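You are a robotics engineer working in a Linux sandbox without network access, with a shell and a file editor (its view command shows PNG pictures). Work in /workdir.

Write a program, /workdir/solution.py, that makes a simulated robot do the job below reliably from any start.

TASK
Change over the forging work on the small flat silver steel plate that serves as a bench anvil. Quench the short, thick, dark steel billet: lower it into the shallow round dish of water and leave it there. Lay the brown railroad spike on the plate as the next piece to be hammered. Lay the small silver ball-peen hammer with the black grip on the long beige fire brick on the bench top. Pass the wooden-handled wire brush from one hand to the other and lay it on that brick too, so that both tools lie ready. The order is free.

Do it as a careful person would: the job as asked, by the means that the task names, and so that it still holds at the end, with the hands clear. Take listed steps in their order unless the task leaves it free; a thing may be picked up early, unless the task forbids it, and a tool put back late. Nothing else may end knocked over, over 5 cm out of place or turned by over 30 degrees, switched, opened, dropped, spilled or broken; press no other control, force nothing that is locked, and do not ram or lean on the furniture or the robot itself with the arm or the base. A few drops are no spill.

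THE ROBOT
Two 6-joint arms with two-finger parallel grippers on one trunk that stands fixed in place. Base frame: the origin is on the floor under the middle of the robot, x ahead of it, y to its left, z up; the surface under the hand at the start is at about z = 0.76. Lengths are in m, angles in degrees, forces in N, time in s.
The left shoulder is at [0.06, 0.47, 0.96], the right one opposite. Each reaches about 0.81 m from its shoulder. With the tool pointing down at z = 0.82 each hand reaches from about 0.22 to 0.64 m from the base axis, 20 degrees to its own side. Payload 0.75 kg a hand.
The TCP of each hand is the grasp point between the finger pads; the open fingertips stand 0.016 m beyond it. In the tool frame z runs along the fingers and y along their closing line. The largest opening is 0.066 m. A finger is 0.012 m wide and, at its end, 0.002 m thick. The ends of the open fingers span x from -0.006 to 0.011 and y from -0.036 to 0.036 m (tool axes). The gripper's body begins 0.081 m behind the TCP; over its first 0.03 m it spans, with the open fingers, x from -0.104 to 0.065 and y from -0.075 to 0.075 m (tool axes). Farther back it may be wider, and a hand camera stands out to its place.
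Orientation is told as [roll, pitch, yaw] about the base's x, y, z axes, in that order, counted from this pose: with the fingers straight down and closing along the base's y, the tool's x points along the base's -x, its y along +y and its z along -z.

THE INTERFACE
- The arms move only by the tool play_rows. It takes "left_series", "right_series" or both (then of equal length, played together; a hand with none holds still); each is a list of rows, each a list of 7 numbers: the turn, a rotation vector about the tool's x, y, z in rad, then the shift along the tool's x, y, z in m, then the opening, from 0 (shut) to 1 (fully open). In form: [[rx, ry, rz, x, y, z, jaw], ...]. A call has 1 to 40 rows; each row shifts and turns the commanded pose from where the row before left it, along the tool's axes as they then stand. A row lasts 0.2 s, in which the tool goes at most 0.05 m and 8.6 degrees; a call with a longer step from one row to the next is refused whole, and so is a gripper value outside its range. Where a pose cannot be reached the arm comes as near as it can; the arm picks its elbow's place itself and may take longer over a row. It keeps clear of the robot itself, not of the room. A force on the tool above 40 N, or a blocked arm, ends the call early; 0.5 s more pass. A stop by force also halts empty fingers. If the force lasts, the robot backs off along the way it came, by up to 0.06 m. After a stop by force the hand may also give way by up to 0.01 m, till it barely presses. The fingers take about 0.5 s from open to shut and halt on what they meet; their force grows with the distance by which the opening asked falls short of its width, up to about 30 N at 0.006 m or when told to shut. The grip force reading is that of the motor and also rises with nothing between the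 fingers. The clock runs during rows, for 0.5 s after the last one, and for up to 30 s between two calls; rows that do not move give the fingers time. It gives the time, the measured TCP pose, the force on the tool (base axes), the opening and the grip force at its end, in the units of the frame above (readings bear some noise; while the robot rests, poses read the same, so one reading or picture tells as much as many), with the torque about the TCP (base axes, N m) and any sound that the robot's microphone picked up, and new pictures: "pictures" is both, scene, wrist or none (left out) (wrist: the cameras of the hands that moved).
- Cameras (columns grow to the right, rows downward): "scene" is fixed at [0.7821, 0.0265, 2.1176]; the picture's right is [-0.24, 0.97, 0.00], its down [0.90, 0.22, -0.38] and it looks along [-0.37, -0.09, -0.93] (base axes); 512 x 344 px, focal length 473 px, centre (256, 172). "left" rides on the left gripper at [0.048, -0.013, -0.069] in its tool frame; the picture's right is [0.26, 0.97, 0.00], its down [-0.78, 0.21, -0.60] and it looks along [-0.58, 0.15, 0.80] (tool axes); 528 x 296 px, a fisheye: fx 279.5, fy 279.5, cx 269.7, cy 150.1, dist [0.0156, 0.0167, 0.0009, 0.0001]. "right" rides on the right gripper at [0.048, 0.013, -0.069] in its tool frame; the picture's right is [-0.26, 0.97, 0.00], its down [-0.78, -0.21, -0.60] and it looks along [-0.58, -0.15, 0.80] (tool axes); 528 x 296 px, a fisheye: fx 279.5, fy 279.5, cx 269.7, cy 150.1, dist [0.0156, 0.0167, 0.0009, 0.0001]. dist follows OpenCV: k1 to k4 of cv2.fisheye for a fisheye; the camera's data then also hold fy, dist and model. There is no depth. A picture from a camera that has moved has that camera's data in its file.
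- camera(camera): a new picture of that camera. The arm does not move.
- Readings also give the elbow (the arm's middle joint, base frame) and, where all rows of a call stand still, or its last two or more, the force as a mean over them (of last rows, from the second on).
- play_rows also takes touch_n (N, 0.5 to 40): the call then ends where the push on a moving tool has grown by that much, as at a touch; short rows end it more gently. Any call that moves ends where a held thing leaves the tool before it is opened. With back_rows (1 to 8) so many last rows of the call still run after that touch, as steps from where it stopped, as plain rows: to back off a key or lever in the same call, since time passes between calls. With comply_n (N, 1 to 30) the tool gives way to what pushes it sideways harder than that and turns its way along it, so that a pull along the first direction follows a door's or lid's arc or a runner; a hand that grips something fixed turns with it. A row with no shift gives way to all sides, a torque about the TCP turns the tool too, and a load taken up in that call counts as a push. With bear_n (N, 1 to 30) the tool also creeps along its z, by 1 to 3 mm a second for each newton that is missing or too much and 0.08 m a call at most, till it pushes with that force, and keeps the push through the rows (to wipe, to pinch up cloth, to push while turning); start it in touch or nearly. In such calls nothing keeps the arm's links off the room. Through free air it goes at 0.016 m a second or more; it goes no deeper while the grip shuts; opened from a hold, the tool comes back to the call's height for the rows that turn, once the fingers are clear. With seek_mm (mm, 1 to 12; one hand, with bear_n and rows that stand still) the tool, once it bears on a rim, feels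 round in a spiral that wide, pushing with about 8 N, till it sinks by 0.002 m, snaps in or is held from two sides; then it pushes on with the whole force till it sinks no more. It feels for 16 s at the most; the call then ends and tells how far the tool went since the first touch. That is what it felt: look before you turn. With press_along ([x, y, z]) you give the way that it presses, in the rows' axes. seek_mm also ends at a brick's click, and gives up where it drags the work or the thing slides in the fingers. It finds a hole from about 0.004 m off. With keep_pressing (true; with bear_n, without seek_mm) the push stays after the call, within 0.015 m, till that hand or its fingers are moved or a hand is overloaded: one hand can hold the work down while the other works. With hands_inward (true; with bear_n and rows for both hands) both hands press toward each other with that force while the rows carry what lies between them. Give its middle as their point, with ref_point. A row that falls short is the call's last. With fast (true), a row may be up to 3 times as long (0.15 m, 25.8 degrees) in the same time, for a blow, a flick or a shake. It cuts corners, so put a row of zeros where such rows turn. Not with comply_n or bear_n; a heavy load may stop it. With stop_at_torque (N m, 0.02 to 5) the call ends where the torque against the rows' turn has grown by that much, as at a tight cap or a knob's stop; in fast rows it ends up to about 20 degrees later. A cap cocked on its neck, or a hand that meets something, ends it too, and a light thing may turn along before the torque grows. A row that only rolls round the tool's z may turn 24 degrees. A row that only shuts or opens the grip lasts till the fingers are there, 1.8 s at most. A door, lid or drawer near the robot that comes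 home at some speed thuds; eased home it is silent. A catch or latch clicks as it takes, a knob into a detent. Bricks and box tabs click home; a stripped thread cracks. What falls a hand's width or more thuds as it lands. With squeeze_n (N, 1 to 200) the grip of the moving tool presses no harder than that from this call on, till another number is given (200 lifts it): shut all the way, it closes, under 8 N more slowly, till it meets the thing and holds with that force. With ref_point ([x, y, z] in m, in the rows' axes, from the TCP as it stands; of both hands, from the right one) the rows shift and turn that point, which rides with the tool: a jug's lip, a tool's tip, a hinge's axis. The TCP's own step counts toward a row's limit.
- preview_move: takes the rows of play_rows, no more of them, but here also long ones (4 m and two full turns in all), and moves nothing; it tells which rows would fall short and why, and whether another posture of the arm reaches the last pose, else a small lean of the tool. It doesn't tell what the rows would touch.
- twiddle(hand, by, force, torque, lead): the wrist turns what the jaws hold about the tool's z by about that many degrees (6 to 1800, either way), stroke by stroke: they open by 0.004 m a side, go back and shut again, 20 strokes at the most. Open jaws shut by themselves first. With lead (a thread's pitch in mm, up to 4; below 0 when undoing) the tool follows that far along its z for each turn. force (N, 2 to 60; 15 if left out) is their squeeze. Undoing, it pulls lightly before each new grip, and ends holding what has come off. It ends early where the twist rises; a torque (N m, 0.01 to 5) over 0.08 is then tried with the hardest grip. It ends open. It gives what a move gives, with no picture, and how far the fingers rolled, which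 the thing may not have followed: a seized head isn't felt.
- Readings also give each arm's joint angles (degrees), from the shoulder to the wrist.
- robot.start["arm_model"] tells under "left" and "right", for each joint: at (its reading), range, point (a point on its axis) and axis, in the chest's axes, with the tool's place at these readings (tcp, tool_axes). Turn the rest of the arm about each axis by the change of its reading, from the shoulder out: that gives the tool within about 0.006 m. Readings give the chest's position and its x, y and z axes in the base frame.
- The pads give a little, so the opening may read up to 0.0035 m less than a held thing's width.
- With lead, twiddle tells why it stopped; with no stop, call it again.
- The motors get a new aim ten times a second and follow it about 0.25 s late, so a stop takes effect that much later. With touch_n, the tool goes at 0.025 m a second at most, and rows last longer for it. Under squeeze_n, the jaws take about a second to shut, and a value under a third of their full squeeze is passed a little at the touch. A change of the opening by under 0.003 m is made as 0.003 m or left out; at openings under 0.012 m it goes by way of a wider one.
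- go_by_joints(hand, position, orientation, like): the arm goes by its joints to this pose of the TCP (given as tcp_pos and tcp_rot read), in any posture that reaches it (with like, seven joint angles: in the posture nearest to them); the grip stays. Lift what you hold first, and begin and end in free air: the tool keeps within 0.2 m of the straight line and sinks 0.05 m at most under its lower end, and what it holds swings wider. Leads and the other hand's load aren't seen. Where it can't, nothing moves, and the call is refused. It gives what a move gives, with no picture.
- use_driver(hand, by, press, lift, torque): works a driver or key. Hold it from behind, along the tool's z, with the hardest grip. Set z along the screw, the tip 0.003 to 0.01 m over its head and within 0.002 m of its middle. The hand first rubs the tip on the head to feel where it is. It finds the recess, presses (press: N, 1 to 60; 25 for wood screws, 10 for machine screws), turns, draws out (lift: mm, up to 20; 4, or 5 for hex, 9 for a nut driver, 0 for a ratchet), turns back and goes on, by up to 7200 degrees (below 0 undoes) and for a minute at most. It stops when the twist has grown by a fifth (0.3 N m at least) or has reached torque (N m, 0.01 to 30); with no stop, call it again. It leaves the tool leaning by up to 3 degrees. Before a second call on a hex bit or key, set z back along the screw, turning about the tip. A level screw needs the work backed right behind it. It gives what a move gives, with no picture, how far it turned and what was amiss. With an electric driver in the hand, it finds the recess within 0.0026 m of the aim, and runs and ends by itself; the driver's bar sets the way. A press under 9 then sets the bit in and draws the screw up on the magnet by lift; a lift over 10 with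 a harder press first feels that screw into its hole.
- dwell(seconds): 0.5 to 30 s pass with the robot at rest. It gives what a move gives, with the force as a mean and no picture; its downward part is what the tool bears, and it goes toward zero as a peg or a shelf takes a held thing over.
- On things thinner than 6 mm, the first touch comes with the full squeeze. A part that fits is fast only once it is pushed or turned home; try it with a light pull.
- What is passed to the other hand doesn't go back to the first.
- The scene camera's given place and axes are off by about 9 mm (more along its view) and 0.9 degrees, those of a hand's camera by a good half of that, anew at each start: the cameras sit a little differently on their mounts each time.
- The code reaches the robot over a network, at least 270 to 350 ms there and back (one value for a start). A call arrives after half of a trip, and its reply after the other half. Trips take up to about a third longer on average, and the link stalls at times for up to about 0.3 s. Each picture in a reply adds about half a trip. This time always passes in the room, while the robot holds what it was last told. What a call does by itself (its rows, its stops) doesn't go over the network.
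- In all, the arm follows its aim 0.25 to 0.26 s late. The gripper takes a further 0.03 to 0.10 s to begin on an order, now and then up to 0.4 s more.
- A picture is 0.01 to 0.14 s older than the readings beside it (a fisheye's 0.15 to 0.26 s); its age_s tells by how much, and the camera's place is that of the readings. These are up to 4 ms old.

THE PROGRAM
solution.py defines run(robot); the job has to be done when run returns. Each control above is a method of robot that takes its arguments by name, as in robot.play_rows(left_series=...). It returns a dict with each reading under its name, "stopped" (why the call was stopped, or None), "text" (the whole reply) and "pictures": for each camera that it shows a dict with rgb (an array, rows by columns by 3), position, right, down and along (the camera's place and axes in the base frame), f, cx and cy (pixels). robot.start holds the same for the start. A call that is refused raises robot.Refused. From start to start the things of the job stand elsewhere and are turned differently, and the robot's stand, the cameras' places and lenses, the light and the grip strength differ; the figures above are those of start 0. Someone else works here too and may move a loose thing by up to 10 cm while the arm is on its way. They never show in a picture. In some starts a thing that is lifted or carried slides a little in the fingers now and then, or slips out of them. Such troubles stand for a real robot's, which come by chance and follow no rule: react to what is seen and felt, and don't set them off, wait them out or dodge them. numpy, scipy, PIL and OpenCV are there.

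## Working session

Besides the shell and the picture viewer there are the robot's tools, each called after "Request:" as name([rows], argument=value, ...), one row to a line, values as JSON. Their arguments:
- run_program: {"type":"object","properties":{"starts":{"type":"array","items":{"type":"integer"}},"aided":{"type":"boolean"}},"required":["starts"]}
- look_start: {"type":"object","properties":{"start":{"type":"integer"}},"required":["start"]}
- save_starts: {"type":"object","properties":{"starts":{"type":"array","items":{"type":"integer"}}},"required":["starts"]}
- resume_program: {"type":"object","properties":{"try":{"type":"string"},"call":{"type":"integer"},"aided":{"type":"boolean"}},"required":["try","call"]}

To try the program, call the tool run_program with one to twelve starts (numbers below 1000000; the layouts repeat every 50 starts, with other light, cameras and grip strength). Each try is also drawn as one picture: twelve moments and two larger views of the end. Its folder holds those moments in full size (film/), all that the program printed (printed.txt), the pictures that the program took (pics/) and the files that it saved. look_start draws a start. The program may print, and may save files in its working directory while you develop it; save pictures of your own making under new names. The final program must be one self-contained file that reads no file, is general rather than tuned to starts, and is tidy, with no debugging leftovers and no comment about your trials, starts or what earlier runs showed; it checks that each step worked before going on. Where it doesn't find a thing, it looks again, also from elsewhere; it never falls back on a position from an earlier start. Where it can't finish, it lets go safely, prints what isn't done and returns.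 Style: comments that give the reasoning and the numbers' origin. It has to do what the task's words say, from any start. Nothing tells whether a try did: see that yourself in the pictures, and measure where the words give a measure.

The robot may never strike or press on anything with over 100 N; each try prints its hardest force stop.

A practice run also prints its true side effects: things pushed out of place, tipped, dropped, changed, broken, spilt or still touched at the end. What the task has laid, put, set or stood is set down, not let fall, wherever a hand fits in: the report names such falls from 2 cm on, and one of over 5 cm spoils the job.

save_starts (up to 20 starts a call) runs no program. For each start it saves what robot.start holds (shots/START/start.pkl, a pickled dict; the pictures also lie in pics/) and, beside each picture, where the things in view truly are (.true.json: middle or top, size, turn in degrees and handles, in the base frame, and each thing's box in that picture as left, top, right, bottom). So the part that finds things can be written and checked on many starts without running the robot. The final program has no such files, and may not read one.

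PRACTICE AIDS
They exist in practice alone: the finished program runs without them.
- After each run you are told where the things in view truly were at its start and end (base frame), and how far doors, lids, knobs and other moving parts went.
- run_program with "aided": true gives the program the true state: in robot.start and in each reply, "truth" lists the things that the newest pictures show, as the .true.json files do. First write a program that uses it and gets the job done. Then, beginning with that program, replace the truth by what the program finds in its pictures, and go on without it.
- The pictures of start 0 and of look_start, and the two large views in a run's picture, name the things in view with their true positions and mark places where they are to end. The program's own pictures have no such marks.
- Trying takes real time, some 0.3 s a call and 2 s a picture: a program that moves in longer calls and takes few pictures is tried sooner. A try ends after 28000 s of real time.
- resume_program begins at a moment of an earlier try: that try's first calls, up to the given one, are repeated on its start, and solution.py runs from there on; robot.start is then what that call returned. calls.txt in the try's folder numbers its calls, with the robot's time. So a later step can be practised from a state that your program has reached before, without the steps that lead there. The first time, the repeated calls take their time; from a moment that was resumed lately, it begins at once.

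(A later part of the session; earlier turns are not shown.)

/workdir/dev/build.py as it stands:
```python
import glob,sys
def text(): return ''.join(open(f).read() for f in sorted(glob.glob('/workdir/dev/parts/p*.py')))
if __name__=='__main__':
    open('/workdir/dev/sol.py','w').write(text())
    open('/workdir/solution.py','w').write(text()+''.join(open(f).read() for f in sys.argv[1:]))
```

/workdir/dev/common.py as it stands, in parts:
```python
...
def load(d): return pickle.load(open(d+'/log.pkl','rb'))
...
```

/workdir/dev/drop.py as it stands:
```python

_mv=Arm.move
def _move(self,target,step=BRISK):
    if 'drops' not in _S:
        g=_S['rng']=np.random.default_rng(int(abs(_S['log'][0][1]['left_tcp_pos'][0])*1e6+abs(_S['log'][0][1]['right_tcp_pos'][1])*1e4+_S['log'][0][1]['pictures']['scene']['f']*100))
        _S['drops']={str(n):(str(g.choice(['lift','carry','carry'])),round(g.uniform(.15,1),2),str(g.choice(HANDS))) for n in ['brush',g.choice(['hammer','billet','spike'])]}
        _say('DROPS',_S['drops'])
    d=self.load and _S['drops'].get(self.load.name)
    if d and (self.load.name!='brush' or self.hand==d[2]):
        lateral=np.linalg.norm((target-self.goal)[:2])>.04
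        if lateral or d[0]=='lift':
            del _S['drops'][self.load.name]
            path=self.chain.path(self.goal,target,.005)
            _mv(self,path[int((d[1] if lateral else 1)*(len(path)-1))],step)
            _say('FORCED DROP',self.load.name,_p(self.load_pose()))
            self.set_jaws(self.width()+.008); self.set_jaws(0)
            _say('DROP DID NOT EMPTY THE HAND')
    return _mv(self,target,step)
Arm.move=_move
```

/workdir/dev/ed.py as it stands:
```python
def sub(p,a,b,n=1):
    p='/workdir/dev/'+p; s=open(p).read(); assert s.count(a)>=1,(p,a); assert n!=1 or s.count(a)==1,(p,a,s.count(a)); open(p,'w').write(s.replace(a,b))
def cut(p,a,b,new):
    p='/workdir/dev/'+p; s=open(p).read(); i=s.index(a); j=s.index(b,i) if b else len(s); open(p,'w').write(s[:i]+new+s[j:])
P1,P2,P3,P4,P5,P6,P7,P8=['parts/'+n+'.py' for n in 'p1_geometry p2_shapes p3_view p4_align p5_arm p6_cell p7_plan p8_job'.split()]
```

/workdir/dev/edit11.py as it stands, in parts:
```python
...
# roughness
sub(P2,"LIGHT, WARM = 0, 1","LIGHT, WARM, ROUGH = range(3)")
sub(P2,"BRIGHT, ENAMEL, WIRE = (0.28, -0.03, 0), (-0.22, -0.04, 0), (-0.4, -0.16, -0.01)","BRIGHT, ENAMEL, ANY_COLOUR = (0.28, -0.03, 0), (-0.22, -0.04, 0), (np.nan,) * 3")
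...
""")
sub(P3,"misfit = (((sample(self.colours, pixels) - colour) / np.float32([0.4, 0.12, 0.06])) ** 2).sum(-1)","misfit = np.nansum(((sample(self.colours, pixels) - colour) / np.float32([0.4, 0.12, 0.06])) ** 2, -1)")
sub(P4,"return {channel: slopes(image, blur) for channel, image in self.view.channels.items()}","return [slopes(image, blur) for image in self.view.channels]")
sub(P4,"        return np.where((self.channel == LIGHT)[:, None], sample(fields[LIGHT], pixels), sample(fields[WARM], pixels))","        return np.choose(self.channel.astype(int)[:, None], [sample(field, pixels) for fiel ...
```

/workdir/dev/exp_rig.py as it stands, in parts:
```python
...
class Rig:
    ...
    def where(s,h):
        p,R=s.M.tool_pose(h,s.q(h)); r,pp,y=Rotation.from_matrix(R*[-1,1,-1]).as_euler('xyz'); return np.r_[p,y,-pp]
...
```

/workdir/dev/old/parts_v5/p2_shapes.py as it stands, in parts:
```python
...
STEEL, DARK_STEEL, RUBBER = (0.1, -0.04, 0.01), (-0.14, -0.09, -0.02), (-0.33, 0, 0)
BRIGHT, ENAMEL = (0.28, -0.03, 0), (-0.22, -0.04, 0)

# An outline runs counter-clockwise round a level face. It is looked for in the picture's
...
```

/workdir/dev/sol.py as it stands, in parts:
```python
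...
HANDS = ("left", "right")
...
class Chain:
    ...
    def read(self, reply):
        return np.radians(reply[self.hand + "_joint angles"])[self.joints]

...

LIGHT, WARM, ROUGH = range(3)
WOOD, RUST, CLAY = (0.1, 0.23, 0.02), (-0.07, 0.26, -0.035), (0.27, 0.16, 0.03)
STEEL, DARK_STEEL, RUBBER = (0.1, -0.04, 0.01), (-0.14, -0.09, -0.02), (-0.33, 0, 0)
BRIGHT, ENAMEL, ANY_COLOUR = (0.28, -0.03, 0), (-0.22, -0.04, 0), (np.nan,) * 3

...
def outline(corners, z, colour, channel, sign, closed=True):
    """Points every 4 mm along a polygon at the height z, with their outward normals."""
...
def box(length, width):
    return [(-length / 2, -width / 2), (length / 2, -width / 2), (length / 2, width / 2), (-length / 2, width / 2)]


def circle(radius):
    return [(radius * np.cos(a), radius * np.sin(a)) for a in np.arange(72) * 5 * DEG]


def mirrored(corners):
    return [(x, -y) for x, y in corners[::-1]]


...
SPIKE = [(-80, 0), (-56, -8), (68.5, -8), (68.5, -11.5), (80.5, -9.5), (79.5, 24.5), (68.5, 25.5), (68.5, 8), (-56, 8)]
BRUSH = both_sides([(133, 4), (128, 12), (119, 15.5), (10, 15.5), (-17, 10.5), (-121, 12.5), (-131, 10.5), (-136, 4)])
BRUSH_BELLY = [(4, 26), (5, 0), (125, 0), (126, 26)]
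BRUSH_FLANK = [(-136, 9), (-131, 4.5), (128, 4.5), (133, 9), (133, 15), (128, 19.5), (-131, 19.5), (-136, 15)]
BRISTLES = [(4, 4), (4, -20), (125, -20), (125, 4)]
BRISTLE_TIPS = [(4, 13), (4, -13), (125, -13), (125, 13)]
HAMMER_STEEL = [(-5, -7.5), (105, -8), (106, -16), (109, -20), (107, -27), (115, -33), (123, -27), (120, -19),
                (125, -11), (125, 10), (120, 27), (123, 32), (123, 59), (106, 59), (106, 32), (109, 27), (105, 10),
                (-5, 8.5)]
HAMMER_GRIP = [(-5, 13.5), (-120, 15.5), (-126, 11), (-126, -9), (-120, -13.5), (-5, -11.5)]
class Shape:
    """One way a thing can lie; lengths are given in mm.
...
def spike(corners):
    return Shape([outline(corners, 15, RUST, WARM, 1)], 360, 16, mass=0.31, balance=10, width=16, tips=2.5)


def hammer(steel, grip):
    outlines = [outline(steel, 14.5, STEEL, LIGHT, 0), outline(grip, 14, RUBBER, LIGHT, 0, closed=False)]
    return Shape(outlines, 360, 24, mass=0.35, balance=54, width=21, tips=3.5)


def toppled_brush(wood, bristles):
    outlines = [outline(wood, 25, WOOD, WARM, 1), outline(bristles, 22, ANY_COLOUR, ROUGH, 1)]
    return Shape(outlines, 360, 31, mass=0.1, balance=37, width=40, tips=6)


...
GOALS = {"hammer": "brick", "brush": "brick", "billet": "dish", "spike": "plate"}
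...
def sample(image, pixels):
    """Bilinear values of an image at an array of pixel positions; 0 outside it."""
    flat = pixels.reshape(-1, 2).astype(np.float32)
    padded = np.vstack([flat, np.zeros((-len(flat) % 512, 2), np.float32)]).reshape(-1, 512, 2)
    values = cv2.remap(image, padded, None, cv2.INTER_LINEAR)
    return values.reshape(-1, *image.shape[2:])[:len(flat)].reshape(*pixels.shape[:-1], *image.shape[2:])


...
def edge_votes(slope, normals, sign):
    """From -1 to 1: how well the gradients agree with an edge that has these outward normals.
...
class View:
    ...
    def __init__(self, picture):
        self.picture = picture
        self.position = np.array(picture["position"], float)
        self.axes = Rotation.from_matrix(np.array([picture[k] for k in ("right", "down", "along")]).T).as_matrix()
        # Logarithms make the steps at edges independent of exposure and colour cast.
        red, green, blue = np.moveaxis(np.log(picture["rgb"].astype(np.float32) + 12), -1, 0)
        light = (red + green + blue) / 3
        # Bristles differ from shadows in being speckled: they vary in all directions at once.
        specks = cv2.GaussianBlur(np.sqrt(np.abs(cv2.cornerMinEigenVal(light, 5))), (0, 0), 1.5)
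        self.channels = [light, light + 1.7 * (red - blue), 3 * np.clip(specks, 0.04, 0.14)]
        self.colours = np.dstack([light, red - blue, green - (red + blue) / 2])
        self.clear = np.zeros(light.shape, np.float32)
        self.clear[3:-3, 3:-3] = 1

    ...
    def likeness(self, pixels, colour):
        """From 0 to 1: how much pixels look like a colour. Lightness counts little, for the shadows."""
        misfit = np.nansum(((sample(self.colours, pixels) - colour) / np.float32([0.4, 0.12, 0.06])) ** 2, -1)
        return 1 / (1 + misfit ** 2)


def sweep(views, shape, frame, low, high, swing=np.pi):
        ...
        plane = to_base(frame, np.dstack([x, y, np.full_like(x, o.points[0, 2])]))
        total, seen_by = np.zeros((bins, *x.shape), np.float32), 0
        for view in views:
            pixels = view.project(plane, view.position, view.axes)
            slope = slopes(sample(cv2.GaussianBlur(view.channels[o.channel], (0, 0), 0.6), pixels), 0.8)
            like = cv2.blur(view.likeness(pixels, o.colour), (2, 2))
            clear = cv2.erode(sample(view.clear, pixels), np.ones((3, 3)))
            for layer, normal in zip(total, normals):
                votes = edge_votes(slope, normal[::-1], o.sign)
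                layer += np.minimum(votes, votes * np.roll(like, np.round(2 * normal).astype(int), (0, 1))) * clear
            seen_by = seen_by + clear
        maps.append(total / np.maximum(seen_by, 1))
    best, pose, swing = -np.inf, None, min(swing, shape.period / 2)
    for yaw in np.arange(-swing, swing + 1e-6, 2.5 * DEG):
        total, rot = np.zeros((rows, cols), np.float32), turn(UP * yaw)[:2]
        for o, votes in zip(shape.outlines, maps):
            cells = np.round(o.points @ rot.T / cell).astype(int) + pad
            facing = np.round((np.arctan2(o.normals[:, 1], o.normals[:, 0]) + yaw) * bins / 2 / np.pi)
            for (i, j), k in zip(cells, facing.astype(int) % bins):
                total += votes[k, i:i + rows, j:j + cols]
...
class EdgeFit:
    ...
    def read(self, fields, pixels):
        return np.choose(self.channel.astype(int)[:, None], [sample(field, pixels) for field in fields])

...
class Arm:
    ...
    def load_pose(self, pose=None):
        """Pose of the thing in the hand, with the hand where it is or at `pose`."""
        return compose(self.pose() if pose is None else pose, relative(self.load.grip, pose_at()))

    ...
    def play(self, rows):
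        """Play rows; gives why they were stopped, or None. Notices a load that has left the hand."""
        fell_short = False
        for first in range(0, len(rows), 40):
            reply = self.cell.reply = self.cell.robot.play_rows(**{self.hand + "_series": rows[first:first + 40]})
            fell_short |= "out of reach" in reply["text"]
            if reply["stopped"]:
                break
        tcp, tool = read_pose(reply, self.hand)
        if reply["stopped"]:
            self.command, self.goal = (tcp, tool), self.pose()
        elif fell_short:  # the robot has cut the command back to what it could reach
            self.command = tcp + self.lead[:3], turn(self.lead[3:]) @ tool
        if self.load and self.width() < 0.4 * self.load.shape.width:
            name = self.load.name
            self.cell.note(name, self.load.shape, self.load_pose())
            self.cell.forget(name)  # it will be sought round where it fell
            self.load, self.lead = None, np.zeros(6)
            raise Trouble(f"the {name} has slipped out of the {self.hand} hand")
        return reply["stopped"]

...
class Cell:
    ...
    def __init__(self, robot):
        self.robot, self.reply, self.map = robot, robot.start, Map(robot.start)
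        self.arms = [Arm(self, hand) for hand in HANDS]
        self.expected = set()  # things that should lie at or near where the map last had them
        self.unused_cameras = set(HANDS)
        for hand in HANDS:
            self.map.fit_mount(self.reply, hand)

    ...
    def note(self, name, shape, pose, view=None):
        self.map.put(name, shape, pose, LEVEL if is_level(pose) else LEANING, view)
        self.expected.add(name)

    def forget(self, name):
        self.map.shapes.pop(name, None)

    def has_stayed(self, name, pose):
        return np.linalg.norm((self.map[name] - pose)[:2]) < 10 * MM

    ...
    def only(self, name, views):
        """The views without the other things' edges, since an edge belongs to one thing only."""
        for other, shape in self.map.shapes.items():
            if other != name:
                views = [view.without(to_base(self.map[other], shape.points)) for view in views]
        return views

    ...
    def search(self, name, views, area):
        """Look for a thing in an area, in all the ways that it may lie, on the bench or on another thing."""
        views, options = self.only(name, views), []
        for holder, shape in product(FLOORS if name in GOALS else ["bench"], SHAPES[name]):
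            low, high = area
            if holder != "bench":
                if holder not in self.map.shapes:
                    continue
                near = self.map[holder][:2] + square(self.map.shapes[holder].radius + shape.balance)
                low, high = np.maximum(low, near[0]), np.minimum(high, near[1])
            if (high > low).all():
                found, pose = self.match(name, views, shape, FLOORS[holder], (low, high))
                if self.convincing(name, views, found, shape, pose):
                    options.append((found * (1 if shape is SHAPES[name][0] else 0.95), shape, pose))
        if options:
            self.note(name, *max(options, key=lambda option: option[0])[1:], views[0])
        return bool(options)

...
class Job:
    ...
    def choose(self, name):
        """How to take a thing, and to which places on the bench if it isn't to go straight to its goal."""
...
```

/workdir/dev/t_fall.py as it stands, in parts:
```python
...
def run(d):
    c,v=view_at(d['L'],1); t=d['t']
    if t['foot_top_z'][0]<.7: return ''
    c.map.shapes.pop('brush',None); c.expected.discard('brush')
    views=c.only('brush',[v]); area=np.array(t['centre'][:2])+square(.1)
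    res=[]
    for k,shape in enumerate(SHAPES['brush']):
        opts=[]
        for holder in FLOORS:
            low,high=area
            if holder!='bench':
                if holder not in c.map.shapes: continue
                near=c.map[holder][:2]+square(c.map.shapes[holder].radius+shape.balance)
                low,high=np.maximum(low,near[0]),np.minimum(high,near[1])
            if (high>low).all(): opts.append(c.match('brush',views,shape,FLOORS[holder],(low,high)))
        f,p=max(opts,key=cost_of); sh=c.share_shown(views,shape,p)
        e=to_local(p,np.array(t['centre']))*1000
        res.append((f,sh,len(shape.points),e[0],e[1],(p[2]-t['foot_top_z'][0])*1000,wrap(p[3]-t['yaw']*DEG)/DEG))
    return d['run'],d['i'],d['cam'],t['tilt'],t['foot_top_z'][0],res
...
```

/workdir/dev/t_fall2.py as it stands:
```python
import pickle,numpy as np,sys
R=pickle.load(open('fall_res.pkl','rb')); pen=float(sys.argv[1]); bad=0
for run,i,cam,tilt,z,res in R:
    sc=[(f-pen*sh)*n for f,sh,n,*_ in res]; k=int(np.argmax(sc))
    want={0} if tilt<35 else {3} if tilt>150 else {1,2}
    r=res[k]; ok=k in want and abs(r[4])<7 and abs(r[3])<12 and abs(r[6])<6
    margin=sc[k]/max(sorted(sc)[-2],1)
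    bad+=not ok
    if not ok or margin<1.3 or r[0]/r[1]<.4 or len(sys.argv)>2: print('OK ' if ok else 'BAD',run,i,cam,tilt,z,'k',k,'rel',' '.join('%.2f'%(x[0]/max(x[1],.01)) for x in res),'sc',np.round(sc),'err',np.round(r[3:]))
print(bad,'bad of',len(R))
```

```bash
cd /workdir/dev && cat > edit13.py <<'E'
from ed import *
sub(P2,"LIGHT, WARM, ROUGH = range(3)","LIGHT, WARM = 0, 1")
sub(P2,"BRIGHT, ENAMEL, ANY_COLOUR = (0.28, -0.03, 0), (-0.22, -0.04, 0), (np.nan,) * 3","BRIGHT, ENAMEL, SPECKLED = (0.28, -0.03, 0), (-0.22, -0.04, 0), (np.nan,) * 3")
sub(P2,"ANY_COLOUR, ROUGH, 1","SPECKLED, WARM, 0",2)
cut(P3,"        # Bristles differ from shadows","        self.colours =","""        self.channels = [light, light + 1.7 * (red - blue)]
        # Bristles vary in all directions at once, over twice as much as plain edges and shadows do.
        self.specks = np.sqrt(np.abs(cv2.cornerMinEigenVal(light, 5))) / (0.04 if "dist" in picture else 0.085)
""")
sub(P3,"""        misfit = np.nansum(((sample(self.colours, pixels) - colour) / np.float32([0.4, 0.12, 0.06])) ** 2, -1)
        return 1 / (1 + misfit ** 2)""","""        misfit = (((sample(self.colours, pixels) - colour) / np.float32([0.4, 0.12, 0.06])) ** 2).sum(-1)
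        return np.where(np.isnan(misfit), 1 - 1 / (1 + sample(self.specks, pixels) ** 4), 1 / (1 + misfit ** 2))""")
sub(P3,"""                votes = edge_votes(slope, normal[::-1], o.sign)
                layer += np.minimum(votes, votes * np.roll(like, np.round(2 * normal).astype(int), (0, 1))) * clear
""","""                votes = edge_votes(slope, normal[::-1], o.sign)
                inside = np.roll(like, np.round(2 * normal).astype(int), (0, 1))
                layer += clear * (2 * inside - 1 if np.isnan(o.colour[0]) else np.minimum(votes, votes * inside))
""")
sub(P4,"        return np.choose(self.channel.astype(int)[:, None], [sample(field, pixels) for field in fields])","        return np.where((self.channel == LIGHT)[:, None], sample(fields[LIGHT], pixels), sample(fields[WARM], pixels))")
E
python3 edit13.py && python3 build.py && time python3 t_fall.py && python3 t_fall2.py 0
```

```text
OK  016_start31 53 scene 0 0.76 k 0 rel 0.78 0.34 0.12 0.44 sc [128.  77.  27. 106.] err [-0.  2.  0. -0.]
OK  016_start31 93 scene 0 0.824 k 0 rel 0.71 0.25 0.32 0.37 sc [69. 54. 62. 67.] err [ 1.  3. -0.  0.]
OK  016_start62 56 left 83 0.757 k 1 rel 0.28 0.60 0.43 0.10 sc [ 31. 109.  96.  25.] err [ 3. -0.  3. -1.]
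OK  016_start62 80 left 83 0.757 k 1 rel 0.26 0.63 0.43 0.28 sc [ 30. 119.  97.  23.] err [-1.  1.  3. -1.]
OK  016_start62 130 left 83 0.757 k 1 rel 0.28 0.64 0.44 0.28 sc [ 32. 121.  99.  23.] err [ 1.  1.  3. -2.]
OK  016_start62 180 left 83 0.757 k 1 rel 0.28 0.57 0.46 0.33 sc [ 32. 108.  98.  26.] err [ 1.  2.  3. -0.]
OK  020_start31 53 scene 178 0.755 k 3 rel 0.56 0.42 0.59 0.66 sc [ 88.  95. 132. 157.] err [-0.  2.  5. -2.]
OK  020_start31 55 left 178 0.755 k 3 rel 0.41 0.40 0.56 0.66 sc [ 49.  90. 101. 131.] err [-3.  4.  5.  0.]
OK  020_start31 110 scene 177 0.819 k 3 rel 0.29 0.21 0.27 0.30 sc [36. 38. 42. 52.] err [ 6.  6.  5. -2.]
OK  021_start0 209 right 99 0.759 k 1 rel 0.27 0.83 0.50 0.32 sc [ 38. 134. 106.  62.] err [ 3. -1.  1.  1.]
OK  021_start0 314 right 83 0.757 k 1 rel 0.35 0.74 0.49 0.19 sc [ 38. 133. 110.  46.] err [ 4. -1.  3.  1.]
OK  021_start11 95 scene 0 0.824 k 0 rel 0.39 0.29 0.26 0.16 sc [62. 49. 46. 36.] err [ 4.  0.  0. -0.]
OK  021_start18 83 right 178 0.755 k 3 rel 0.39 0.31 0.40 0.47 sc [46. 65. 74. 95.] err [-4. -0.  5.  0.]
BAD 021_start18 116 scene 177 0.819 k 2 rel 0.00 0.49 0.48 0.37 sc [ 0. 83. 83. 68.] err [-5.  3.  5. -2.]
BAD 021_start18 118 right 177 0.819 k 3 rel 0.00 0.46 0.32 0.41 sc [ 0. 38. 35. 59.] err [-13.  51. -59.   3.]
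OK  021_start26 112 scene 83 0.821 k 1 rel 0.27 0.64 0.51 0.38 sc [ 41. 110.  90.  84.] err [-0. -0.  3. -1.]
BAD 021_start28 108 scene 83 0.821 k 3 rel 0.00 0.60 0.40 0.54 sc [  0.  87.  77. 101.] err [  6. -14.   3.  -2.]
OK  022_start50 90 scene 178 0.755 k 3 rel 0.65 0.30 0.31 0.52 sc [106.  69.  69. 127.] err [ 0. -2.  5.  0.]
OK  022_start51 59 scene 65 0.757 k 1 rel 0.64 0.59 0.40 0.52 sc [ 85. 113.  74. 103.] err [ 3.  6.  3. -1.]
OK  022_start51 195 left 83 0.757 k 1 rel 0.32 0.61 0.55 0.25 sc [ 44. 120.  99.  42.] err [4. 4. 3. 0.]
OK  022_start51 214 scene 178 0.755 k 3 rel 0.71 0.51 0.36 0.66 sc [ 88. 103.  75. 120.] err [6. 2. 5. 0.]
BAD 022_start52 75 scene 178 0.755 k 0 rel 0.71 0.13 0.20 0.46 sc [116.  28.  46. 112.] err [-0. -2.  5. -1.]
BAD 022_start52 110 scene 177 0.819 k 2 rel 0.31 0.41 0.40 0.28 sc [45. 78. 86. 66.] err [-3.  1.  5. -2.]
OK  022_start54 73 scene 178 0.755 k 3 rel 0.62 0.34 0.27 0.47 sc [75. 58. 53. 95.] err [ 3. -3.  5.  1.]
OK  022_start55 91 scene 0 0.824 k 0 rel 0.56 0.26 0.26 0.33 sc [72. 59. 60. 37.] err [ 8.  0.  0. -0.]
BAD 022_start55 126 right 0 0.824 k 1 rel 0.00 0.37 0.36 0.28 sc [ 0. 83. 82. 69.] err [192. 140. -64. -95.]
BAD 022_start57 108 scene 83 0.821 k 2 rel 0.32 0.51 0.68 0.26 sc [47. 73. 98. 44.] err [-1. -8.  3. -0.]
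BAD 022_start58 71 right 84 0.756 k 2 rel 0.25 0.45 0.58 0.24 sc [25. 53. 84. 32.] err [-17.  -1.  20.   2.]
BAD 022_start58 97 left 83 0.773 k 2 rel 0.29 0.55 0.75 0.27 sc [ 34. 121. 138.  55.] err [-52.  -3.   2.  -3.]
BAD 022_start62 81 scene 13 0.76 k 0 rel 0.82 0.13 0.15 0.25 sc [135.  30.  33.  61.] err [ 5. -9.  0. -4.]
OK  022_start63 103 scene 83 0.821 k 1 rel 0.34 0.39 0.36 0.29 sc [44. 69. 66. 46.] err [ 0. -1.  3.  0.]
OK  022_start65 127 scene 0 0.824 k 0 rel 0.72 0.42 0.46 0.43 sc [112.  78.  92.  98.] err [ 5. -2.  0. -0.]
10 bad of 89
real	1m57.133s
user	3m46.411s
sys	0m4.245s
```

```bash
cd /workdir/dev && cat > edit14.py <<'E'
from ed import *
sub(P5,'''            self.cell.note(name, self.load.shape, self.load_pose())
            self.cell.forget(name)  # it will be sought round where it fell
''','''            self.cell.lose(name, self.load_pose())
''')
sub(P6,'''    def has_stayed(''','''    def lose(self, name, pose):
        """A thing has slipped out of a hand at this pose; it will be sought round there."""
        self.note(name, SHAPES[name][0], pose)
        self.forget(name)
        self.fallen.add(name)

    def has_stayed(''')
sub(P6,"        self.unused_cameras = set(HANDS)\n","        self.fallen = set()    # things that may no longer lie in their usual way\n        self.unused_cameras = set(HANDS)\n")
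sub(P6,'''        views, options = self.only(name, views), []
        for holder, shape in product(FLOORS if name in GOALS else ["bench"], SHAPES[name]):
''','''        views, options = self.only(name, views), []
        shapes = SHAPES[name] if name in self.fallen else SHAPES[name][:1]
        for holder, shape in product(FLOORS if name in GOALS else ["bench"], shapes):
''')
sub(P6,"options.append((found * (1 if shape is SHAPES[name][0] else 0.95), shape, pose))","options.append((found * len(shape.points), shape, pose))")
cut(P2,'def toppled_brush(','GOALS = ','''def brush(wood, z, bristles=None, **measures):
    outlines = [outline(wood, z, WOOD, WARM, 1)] + ([outline(bristles, 25, SPECKLED, WARM, 0)] if bristles else [])
    return Shape(outlines, 360, mass=0.1, balance=37, **measures)


# For each thing its usual way of lying, then those in which it may land after a slip.
SHAPES = {
    "brick": [Shape([outline(box(228.5, 115), 63, CLAY, WARM, 1)], 180, 64)],
    # The dish alone is round and hollow; its outlines are the water's edge and the rim.
    "dish": [Shape([outline(circle(47.6), 11.5, BRIGHT, LIGHT, 1), outline(circle(67.7), 39, ENAMEL, LIGHT, 0)],
                   0, 41)],
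    "plate": [Shape([outline(box(110, 70), 8, BRIGHT, LIGHT, 1)], 180, 8)],
    "hammer": [hammer(HAMMER_STEEL, HAMMER_GRIP), hammer(mirrored(HAMMER_STEEL), mirrored(HAMMER_GRIP))],
    # On its bristles, with the wood 26 to 40 mm up; on its back; on either side.
    "brush": [brush(BRUSH, 33, top=40, width=30, tips=18, belly=BRUSH_BELLY),
              brush(BRUSH, 8, BRISTLE_TIPS, top=40, width=30, tips=5),
              brush(BRUSH_FLANK, 25, BRISTLES, top=31, width=40, tips=6),
              brush(mirrored(BRUSH_FLANK), 25, mirrored(BRISTLES), top=31, width=40, tips=6)],
    "spike": [spike(SPIKE), spike(mirrored(SPIKE))],
    "billet": [Shape([outline(box(90, 28), 22, DARK_STEEL, WARM, 0)], 180, 22, mass=0.435, width=28, tips=3)],
}
''')
sub(P2,"BRIGHT, ENAMEL, SPECKLED = (0.28, -0.03, 0), (-0.22, -0.04, 0), (np.nan,) * 3","BRIGHT, ENAMEL = (0.28, -0.03, 0), (-0.22, -0.04, 0)\nSPECKLED = (np.nan,) * 3  # bristles have no one colour and no sharp edge")
E
python3 edit14.py && python3 build.py && python3 - <<'E'
import re
s=open('t_fall.py').read()
s=s.replace("c.expected.discard('brush')","c.expected.discard('brush'); c.fallen={'brush'}")
open('t_fall.py','w').write(s)
s=open('t_fall2.py').read()
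s=s.replace("{3} if tilt>150 else {1,2}","{1} if tilt>150 else {2,3}")
open('t_fall2.py','w').write(s)
E
python3 t_fall.py && python3 t_fall2.py 0 | grep "BAD\|bad"; cat t_plan3.py | head -30
```

```text
BAD 021_start18 116 scene 177 0.819 k 3 rel 0.00 0.37 0.47 0.48 sc [ 0. 67. 83. 84.] err [-5.  3.  5. -2.]
BAD 021_start18 118 right 177 0.819 k 1 rel 0.00 0.40 0.36 0.32 sc [ 0. 57. 53. 33.] err [-13.  51. -59.   3.]
BAD 022_start52 75 scene 178 0.755 k 0 rel 0.71 0.46 0.13 0.20 sc [116. 112.  28.  46.] err [-0. -2.  5. -1.]
BAD 022_start52 110 scene 177 0.819 k 3 rel 0.31 0.27 0.42 0.39 sc [45. 65. 79. 83.] err [-2. -1.  5. -4.]
BAD 022_start55 126 right 0 0.824 k 2 rel 0.00 0.29 0.37 0.35 sc [ 0. 70. 83. 80.] err [183. 141. -64. -95.]
BAD 022_start57 108 scene 83 0.821 k 3 rel 0.32 0.27 0.49 0.68 sc [47. 45. 72. 97.] err [-3. -8.  3. -0.]
BAD 022_start58 71 right 84 0.756 k 3 rel 0.25 0.24 0.45 0.58 sc [25. 31. 53. 60.] err [-69.  -1.  19.   2.]
BAD 022_start58 97 left 83 0.773 k 3 rel 0.29 0.27 0.56 0.72 sc [ 34.  53. 122. 133.] err [-27.  -3.   5.  -3.]
BAD 022_start62 81 scene 13 0.76 k 0 rel 0.82 0.26 0.14 0.15 sc [135.  62.  31.  35.] err [ 5. -9.  0. -4.]
9 bad of 89
from t_plan import *
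def wr(a,P): q=np.degrees(a.solve(P)); return f'e{q[2]:.0f} w{q[4]:.0f} r{q[5]:.0f}'
def gs(g): return f'({g[0]*1000:.0f},{np.degrees(g[4]):.0f})'
var=int(sys.argv[1])
for s in map(int,sys.argv[2:]) if sys.argv[2:] else range(40):
    j=job(s); line=f'{s:2d}'; t0=time.time(); P=j.plan
    for n in GOALS:
        sh=SHAPES[n][var if n=='brush' else 0]; j.map.put(n,sh,j.map[n],LEVEL); line+=f' | {n[:3]}'
        for k in range(3):
            try: w,places=j.choose(n)
            except Trouble as e: line+=' NO WAY'; break
            line+=f' {w.cost:.1f} {w.arm.hand[0]}'
            if not places: break
            line+=f' RELAY({j.direct_way(n,j.map[n]).cost:.0f}) {f(w.place)[1:-9]}'; j.map.put(n,sh,w.place,LEVEL); j.relayed.add(n)
        p=w.place
        if n=='brush':
            h=P.best_handover(w.arm,Load(n,sh,w.grip),j.map[n]); c,p=P.best_place(j.right,Load(n,sh,h.grip),h.place,P.goal_places(n,sh)); rel=relative(j.map['brick'],p)
            line+=f' {gs(w.grip)} {wr(w.arm,compose(j.map[n],w.grip))} > {gs(h.grip)} lay {c:.1f} {wr(j.right,compose(p,h.grip))} v{rel[1]*1000:.0f} s{np.degrees(wrap(rel[3],np.pi)):.0f} t{np.degrees(np.abs(rel[4:]).max()):.0f}'
        j.map.put(n,sh,pose_at(*p[:2],BENCH_Z+FLOORS[GOALS[n]],p[3]),LEVEL)
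    print(line,round(time.time()-t0),flush=True)
```

```bash
cd /workdir/dev && (python3 t_plan3.py 1 $(seq 0 3 39) > p1.txt & python3 t_plan3.py 0 $(seq 0 39) > p0.txt; wait); grep -c "NO WAY" p0.txt p1.txt; awk '{print $1,$4,$5}' p0.txt | tr '\n' ';'; echo; cut -c1-150 p1.txt
```

```text
p0.txt:0
p1.txt:0
0 0.1 r;1 0.0 r;2 0.5 r;3 0.1 r;4 0.7 r;5 1.4 r;6 0.3 r;7 0.0 r;8 0.0 r;9 0.2 r;10 0.2 r;11 0.6 r;12 0.1 r;13 0.0 r;14 0.2 r;15 0.1 r;16 0.0 r;17 0.3 r;18 0.1 r;19 0.2 r;20 0.1 r;21 0.1 r;22 0.3 r;23 0.3 r;24 0.1 r;25 0.3 r;26 0.0 r;27 1.0 r;28 0.1 r;29 0.6 r;30 0.1 r;31 0.1 r;32 0.1 r;33 0.0 r;34 0.3 r;35 0.3 r;36 0.0 r;37 0.7 r;38 0.0 r;39 0.6 r;
 0 | ham 0.1 r | bru 2.9 l (85,30) e145 w25 r-134 > (15,-26) lay 1.1 e103 w40 r108 v31 s0 t0 | bil 2.4 r RELAY(17) 280 80 760 0.0 l | spi 0.0 r 8
 3 | ham 0.1 r | bru 3.3 l (15,35) e138 w26 r-137 > (85,-14) lay 1.6 e61 w77 r73 v31 s0 t0 | bil 0.0 l | spi 0.0 l 4
 6 | ham 0.3 r | bru 5.0 l (85,-26) e83 w78 r-21 > (15,35) lay 1.9 e61 w69 r94 v-31 s0 t0 | bil 0.0 l | spi 0.0 l 5
 9 | ham 0.2 r | bru 5.0 l (15,-26) e118 w23 r98 > (85,30) lay 2.6 e121 w15 r25 v31 s0 t0 | bil 0.0 l | spi 0.0 l 4
12 | ham 0.1 r | bru 4.2 l (85,-26) e88 w78 r-4 > (15,35) lay 1.6 e62 w66 r-92 v31 s0 t0 | bil 0.0 l | spi 0.0 l 2
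15 | ham 0.1 r | bru 1.8 l (15,35) e113 w19 r-98 > (85,-26) lay 1.0 e78 w57 r98 v31 s0 t0 | bil 2.5 r RELAY(23) 280 80 760 0.2 l | spi 0.0 r 7
18 | ham 0.1 r | bru 3.2 l (85,-26) e131 w45 r41 > (15,35) lay 1.4 e80 w69 r-111 v31 s0 t0 | bil 2.8 l | spi 0.2 l 5
21 | ham 0.1 r | bru 5.3 l (15,35) e131 w23 r-128 > (85,-14) lay 3.9 e61 w69 r80 v31 s0 t6 | bil 2.8 l | spi 0.2 l 5
24 | ham 0.1 r | bru 3.4 l (85,-26) e144 w32 r47 > (15,35) lay 1.6 e110 w17 r-50 v31 s0 t0 | bil 0.0 l | spi 0.3 l 4
27 | ham 1.0 r | bru 2.2 l (85,-26) e138 w19 r70 > (15,35) lay 1.1 e72 w52 r80 v31 s0 t0 | bil 20.3 l | spi 0.5 l 6
30 | ham 0.1 r | bru 3.6 l (85,30) e142 w26 r-131 > (15,-26) lay 1.3 e69 w80 r59 v-31 s0 t0 | bil 7.4 r | spi 0.0 r 9
33 | ham 0.0 r | bru 4.5 l (85,-14) e144 w21 r94 > (15,35) lay 1.3 e86 w56 r-98 v-31 s0 t0 | bil 2.8 l | spi 0.2 l 3
36 | ham 0.0 r | bru 1.9 l (15,35) e123 w20 r-116 > (85,-26) lay 1.1 e118 w31 r113 v31 s0 t0 | bil 0.0 l | spi 0.0 l 3
39 | ham 0.6 r | bru 3.5 l (85,-26) e133 w31 r62 > (15,35) lay 1.4 e102 w30 r75 v31 s0 t0 | bil 4.3 r RELAY(21) 320 80 760 0.0 l | spi 1.5 r 9
```

```bash
cd /workdir/dev && python3 build.py dbg.py drop.py
```

```text
(no output)
```

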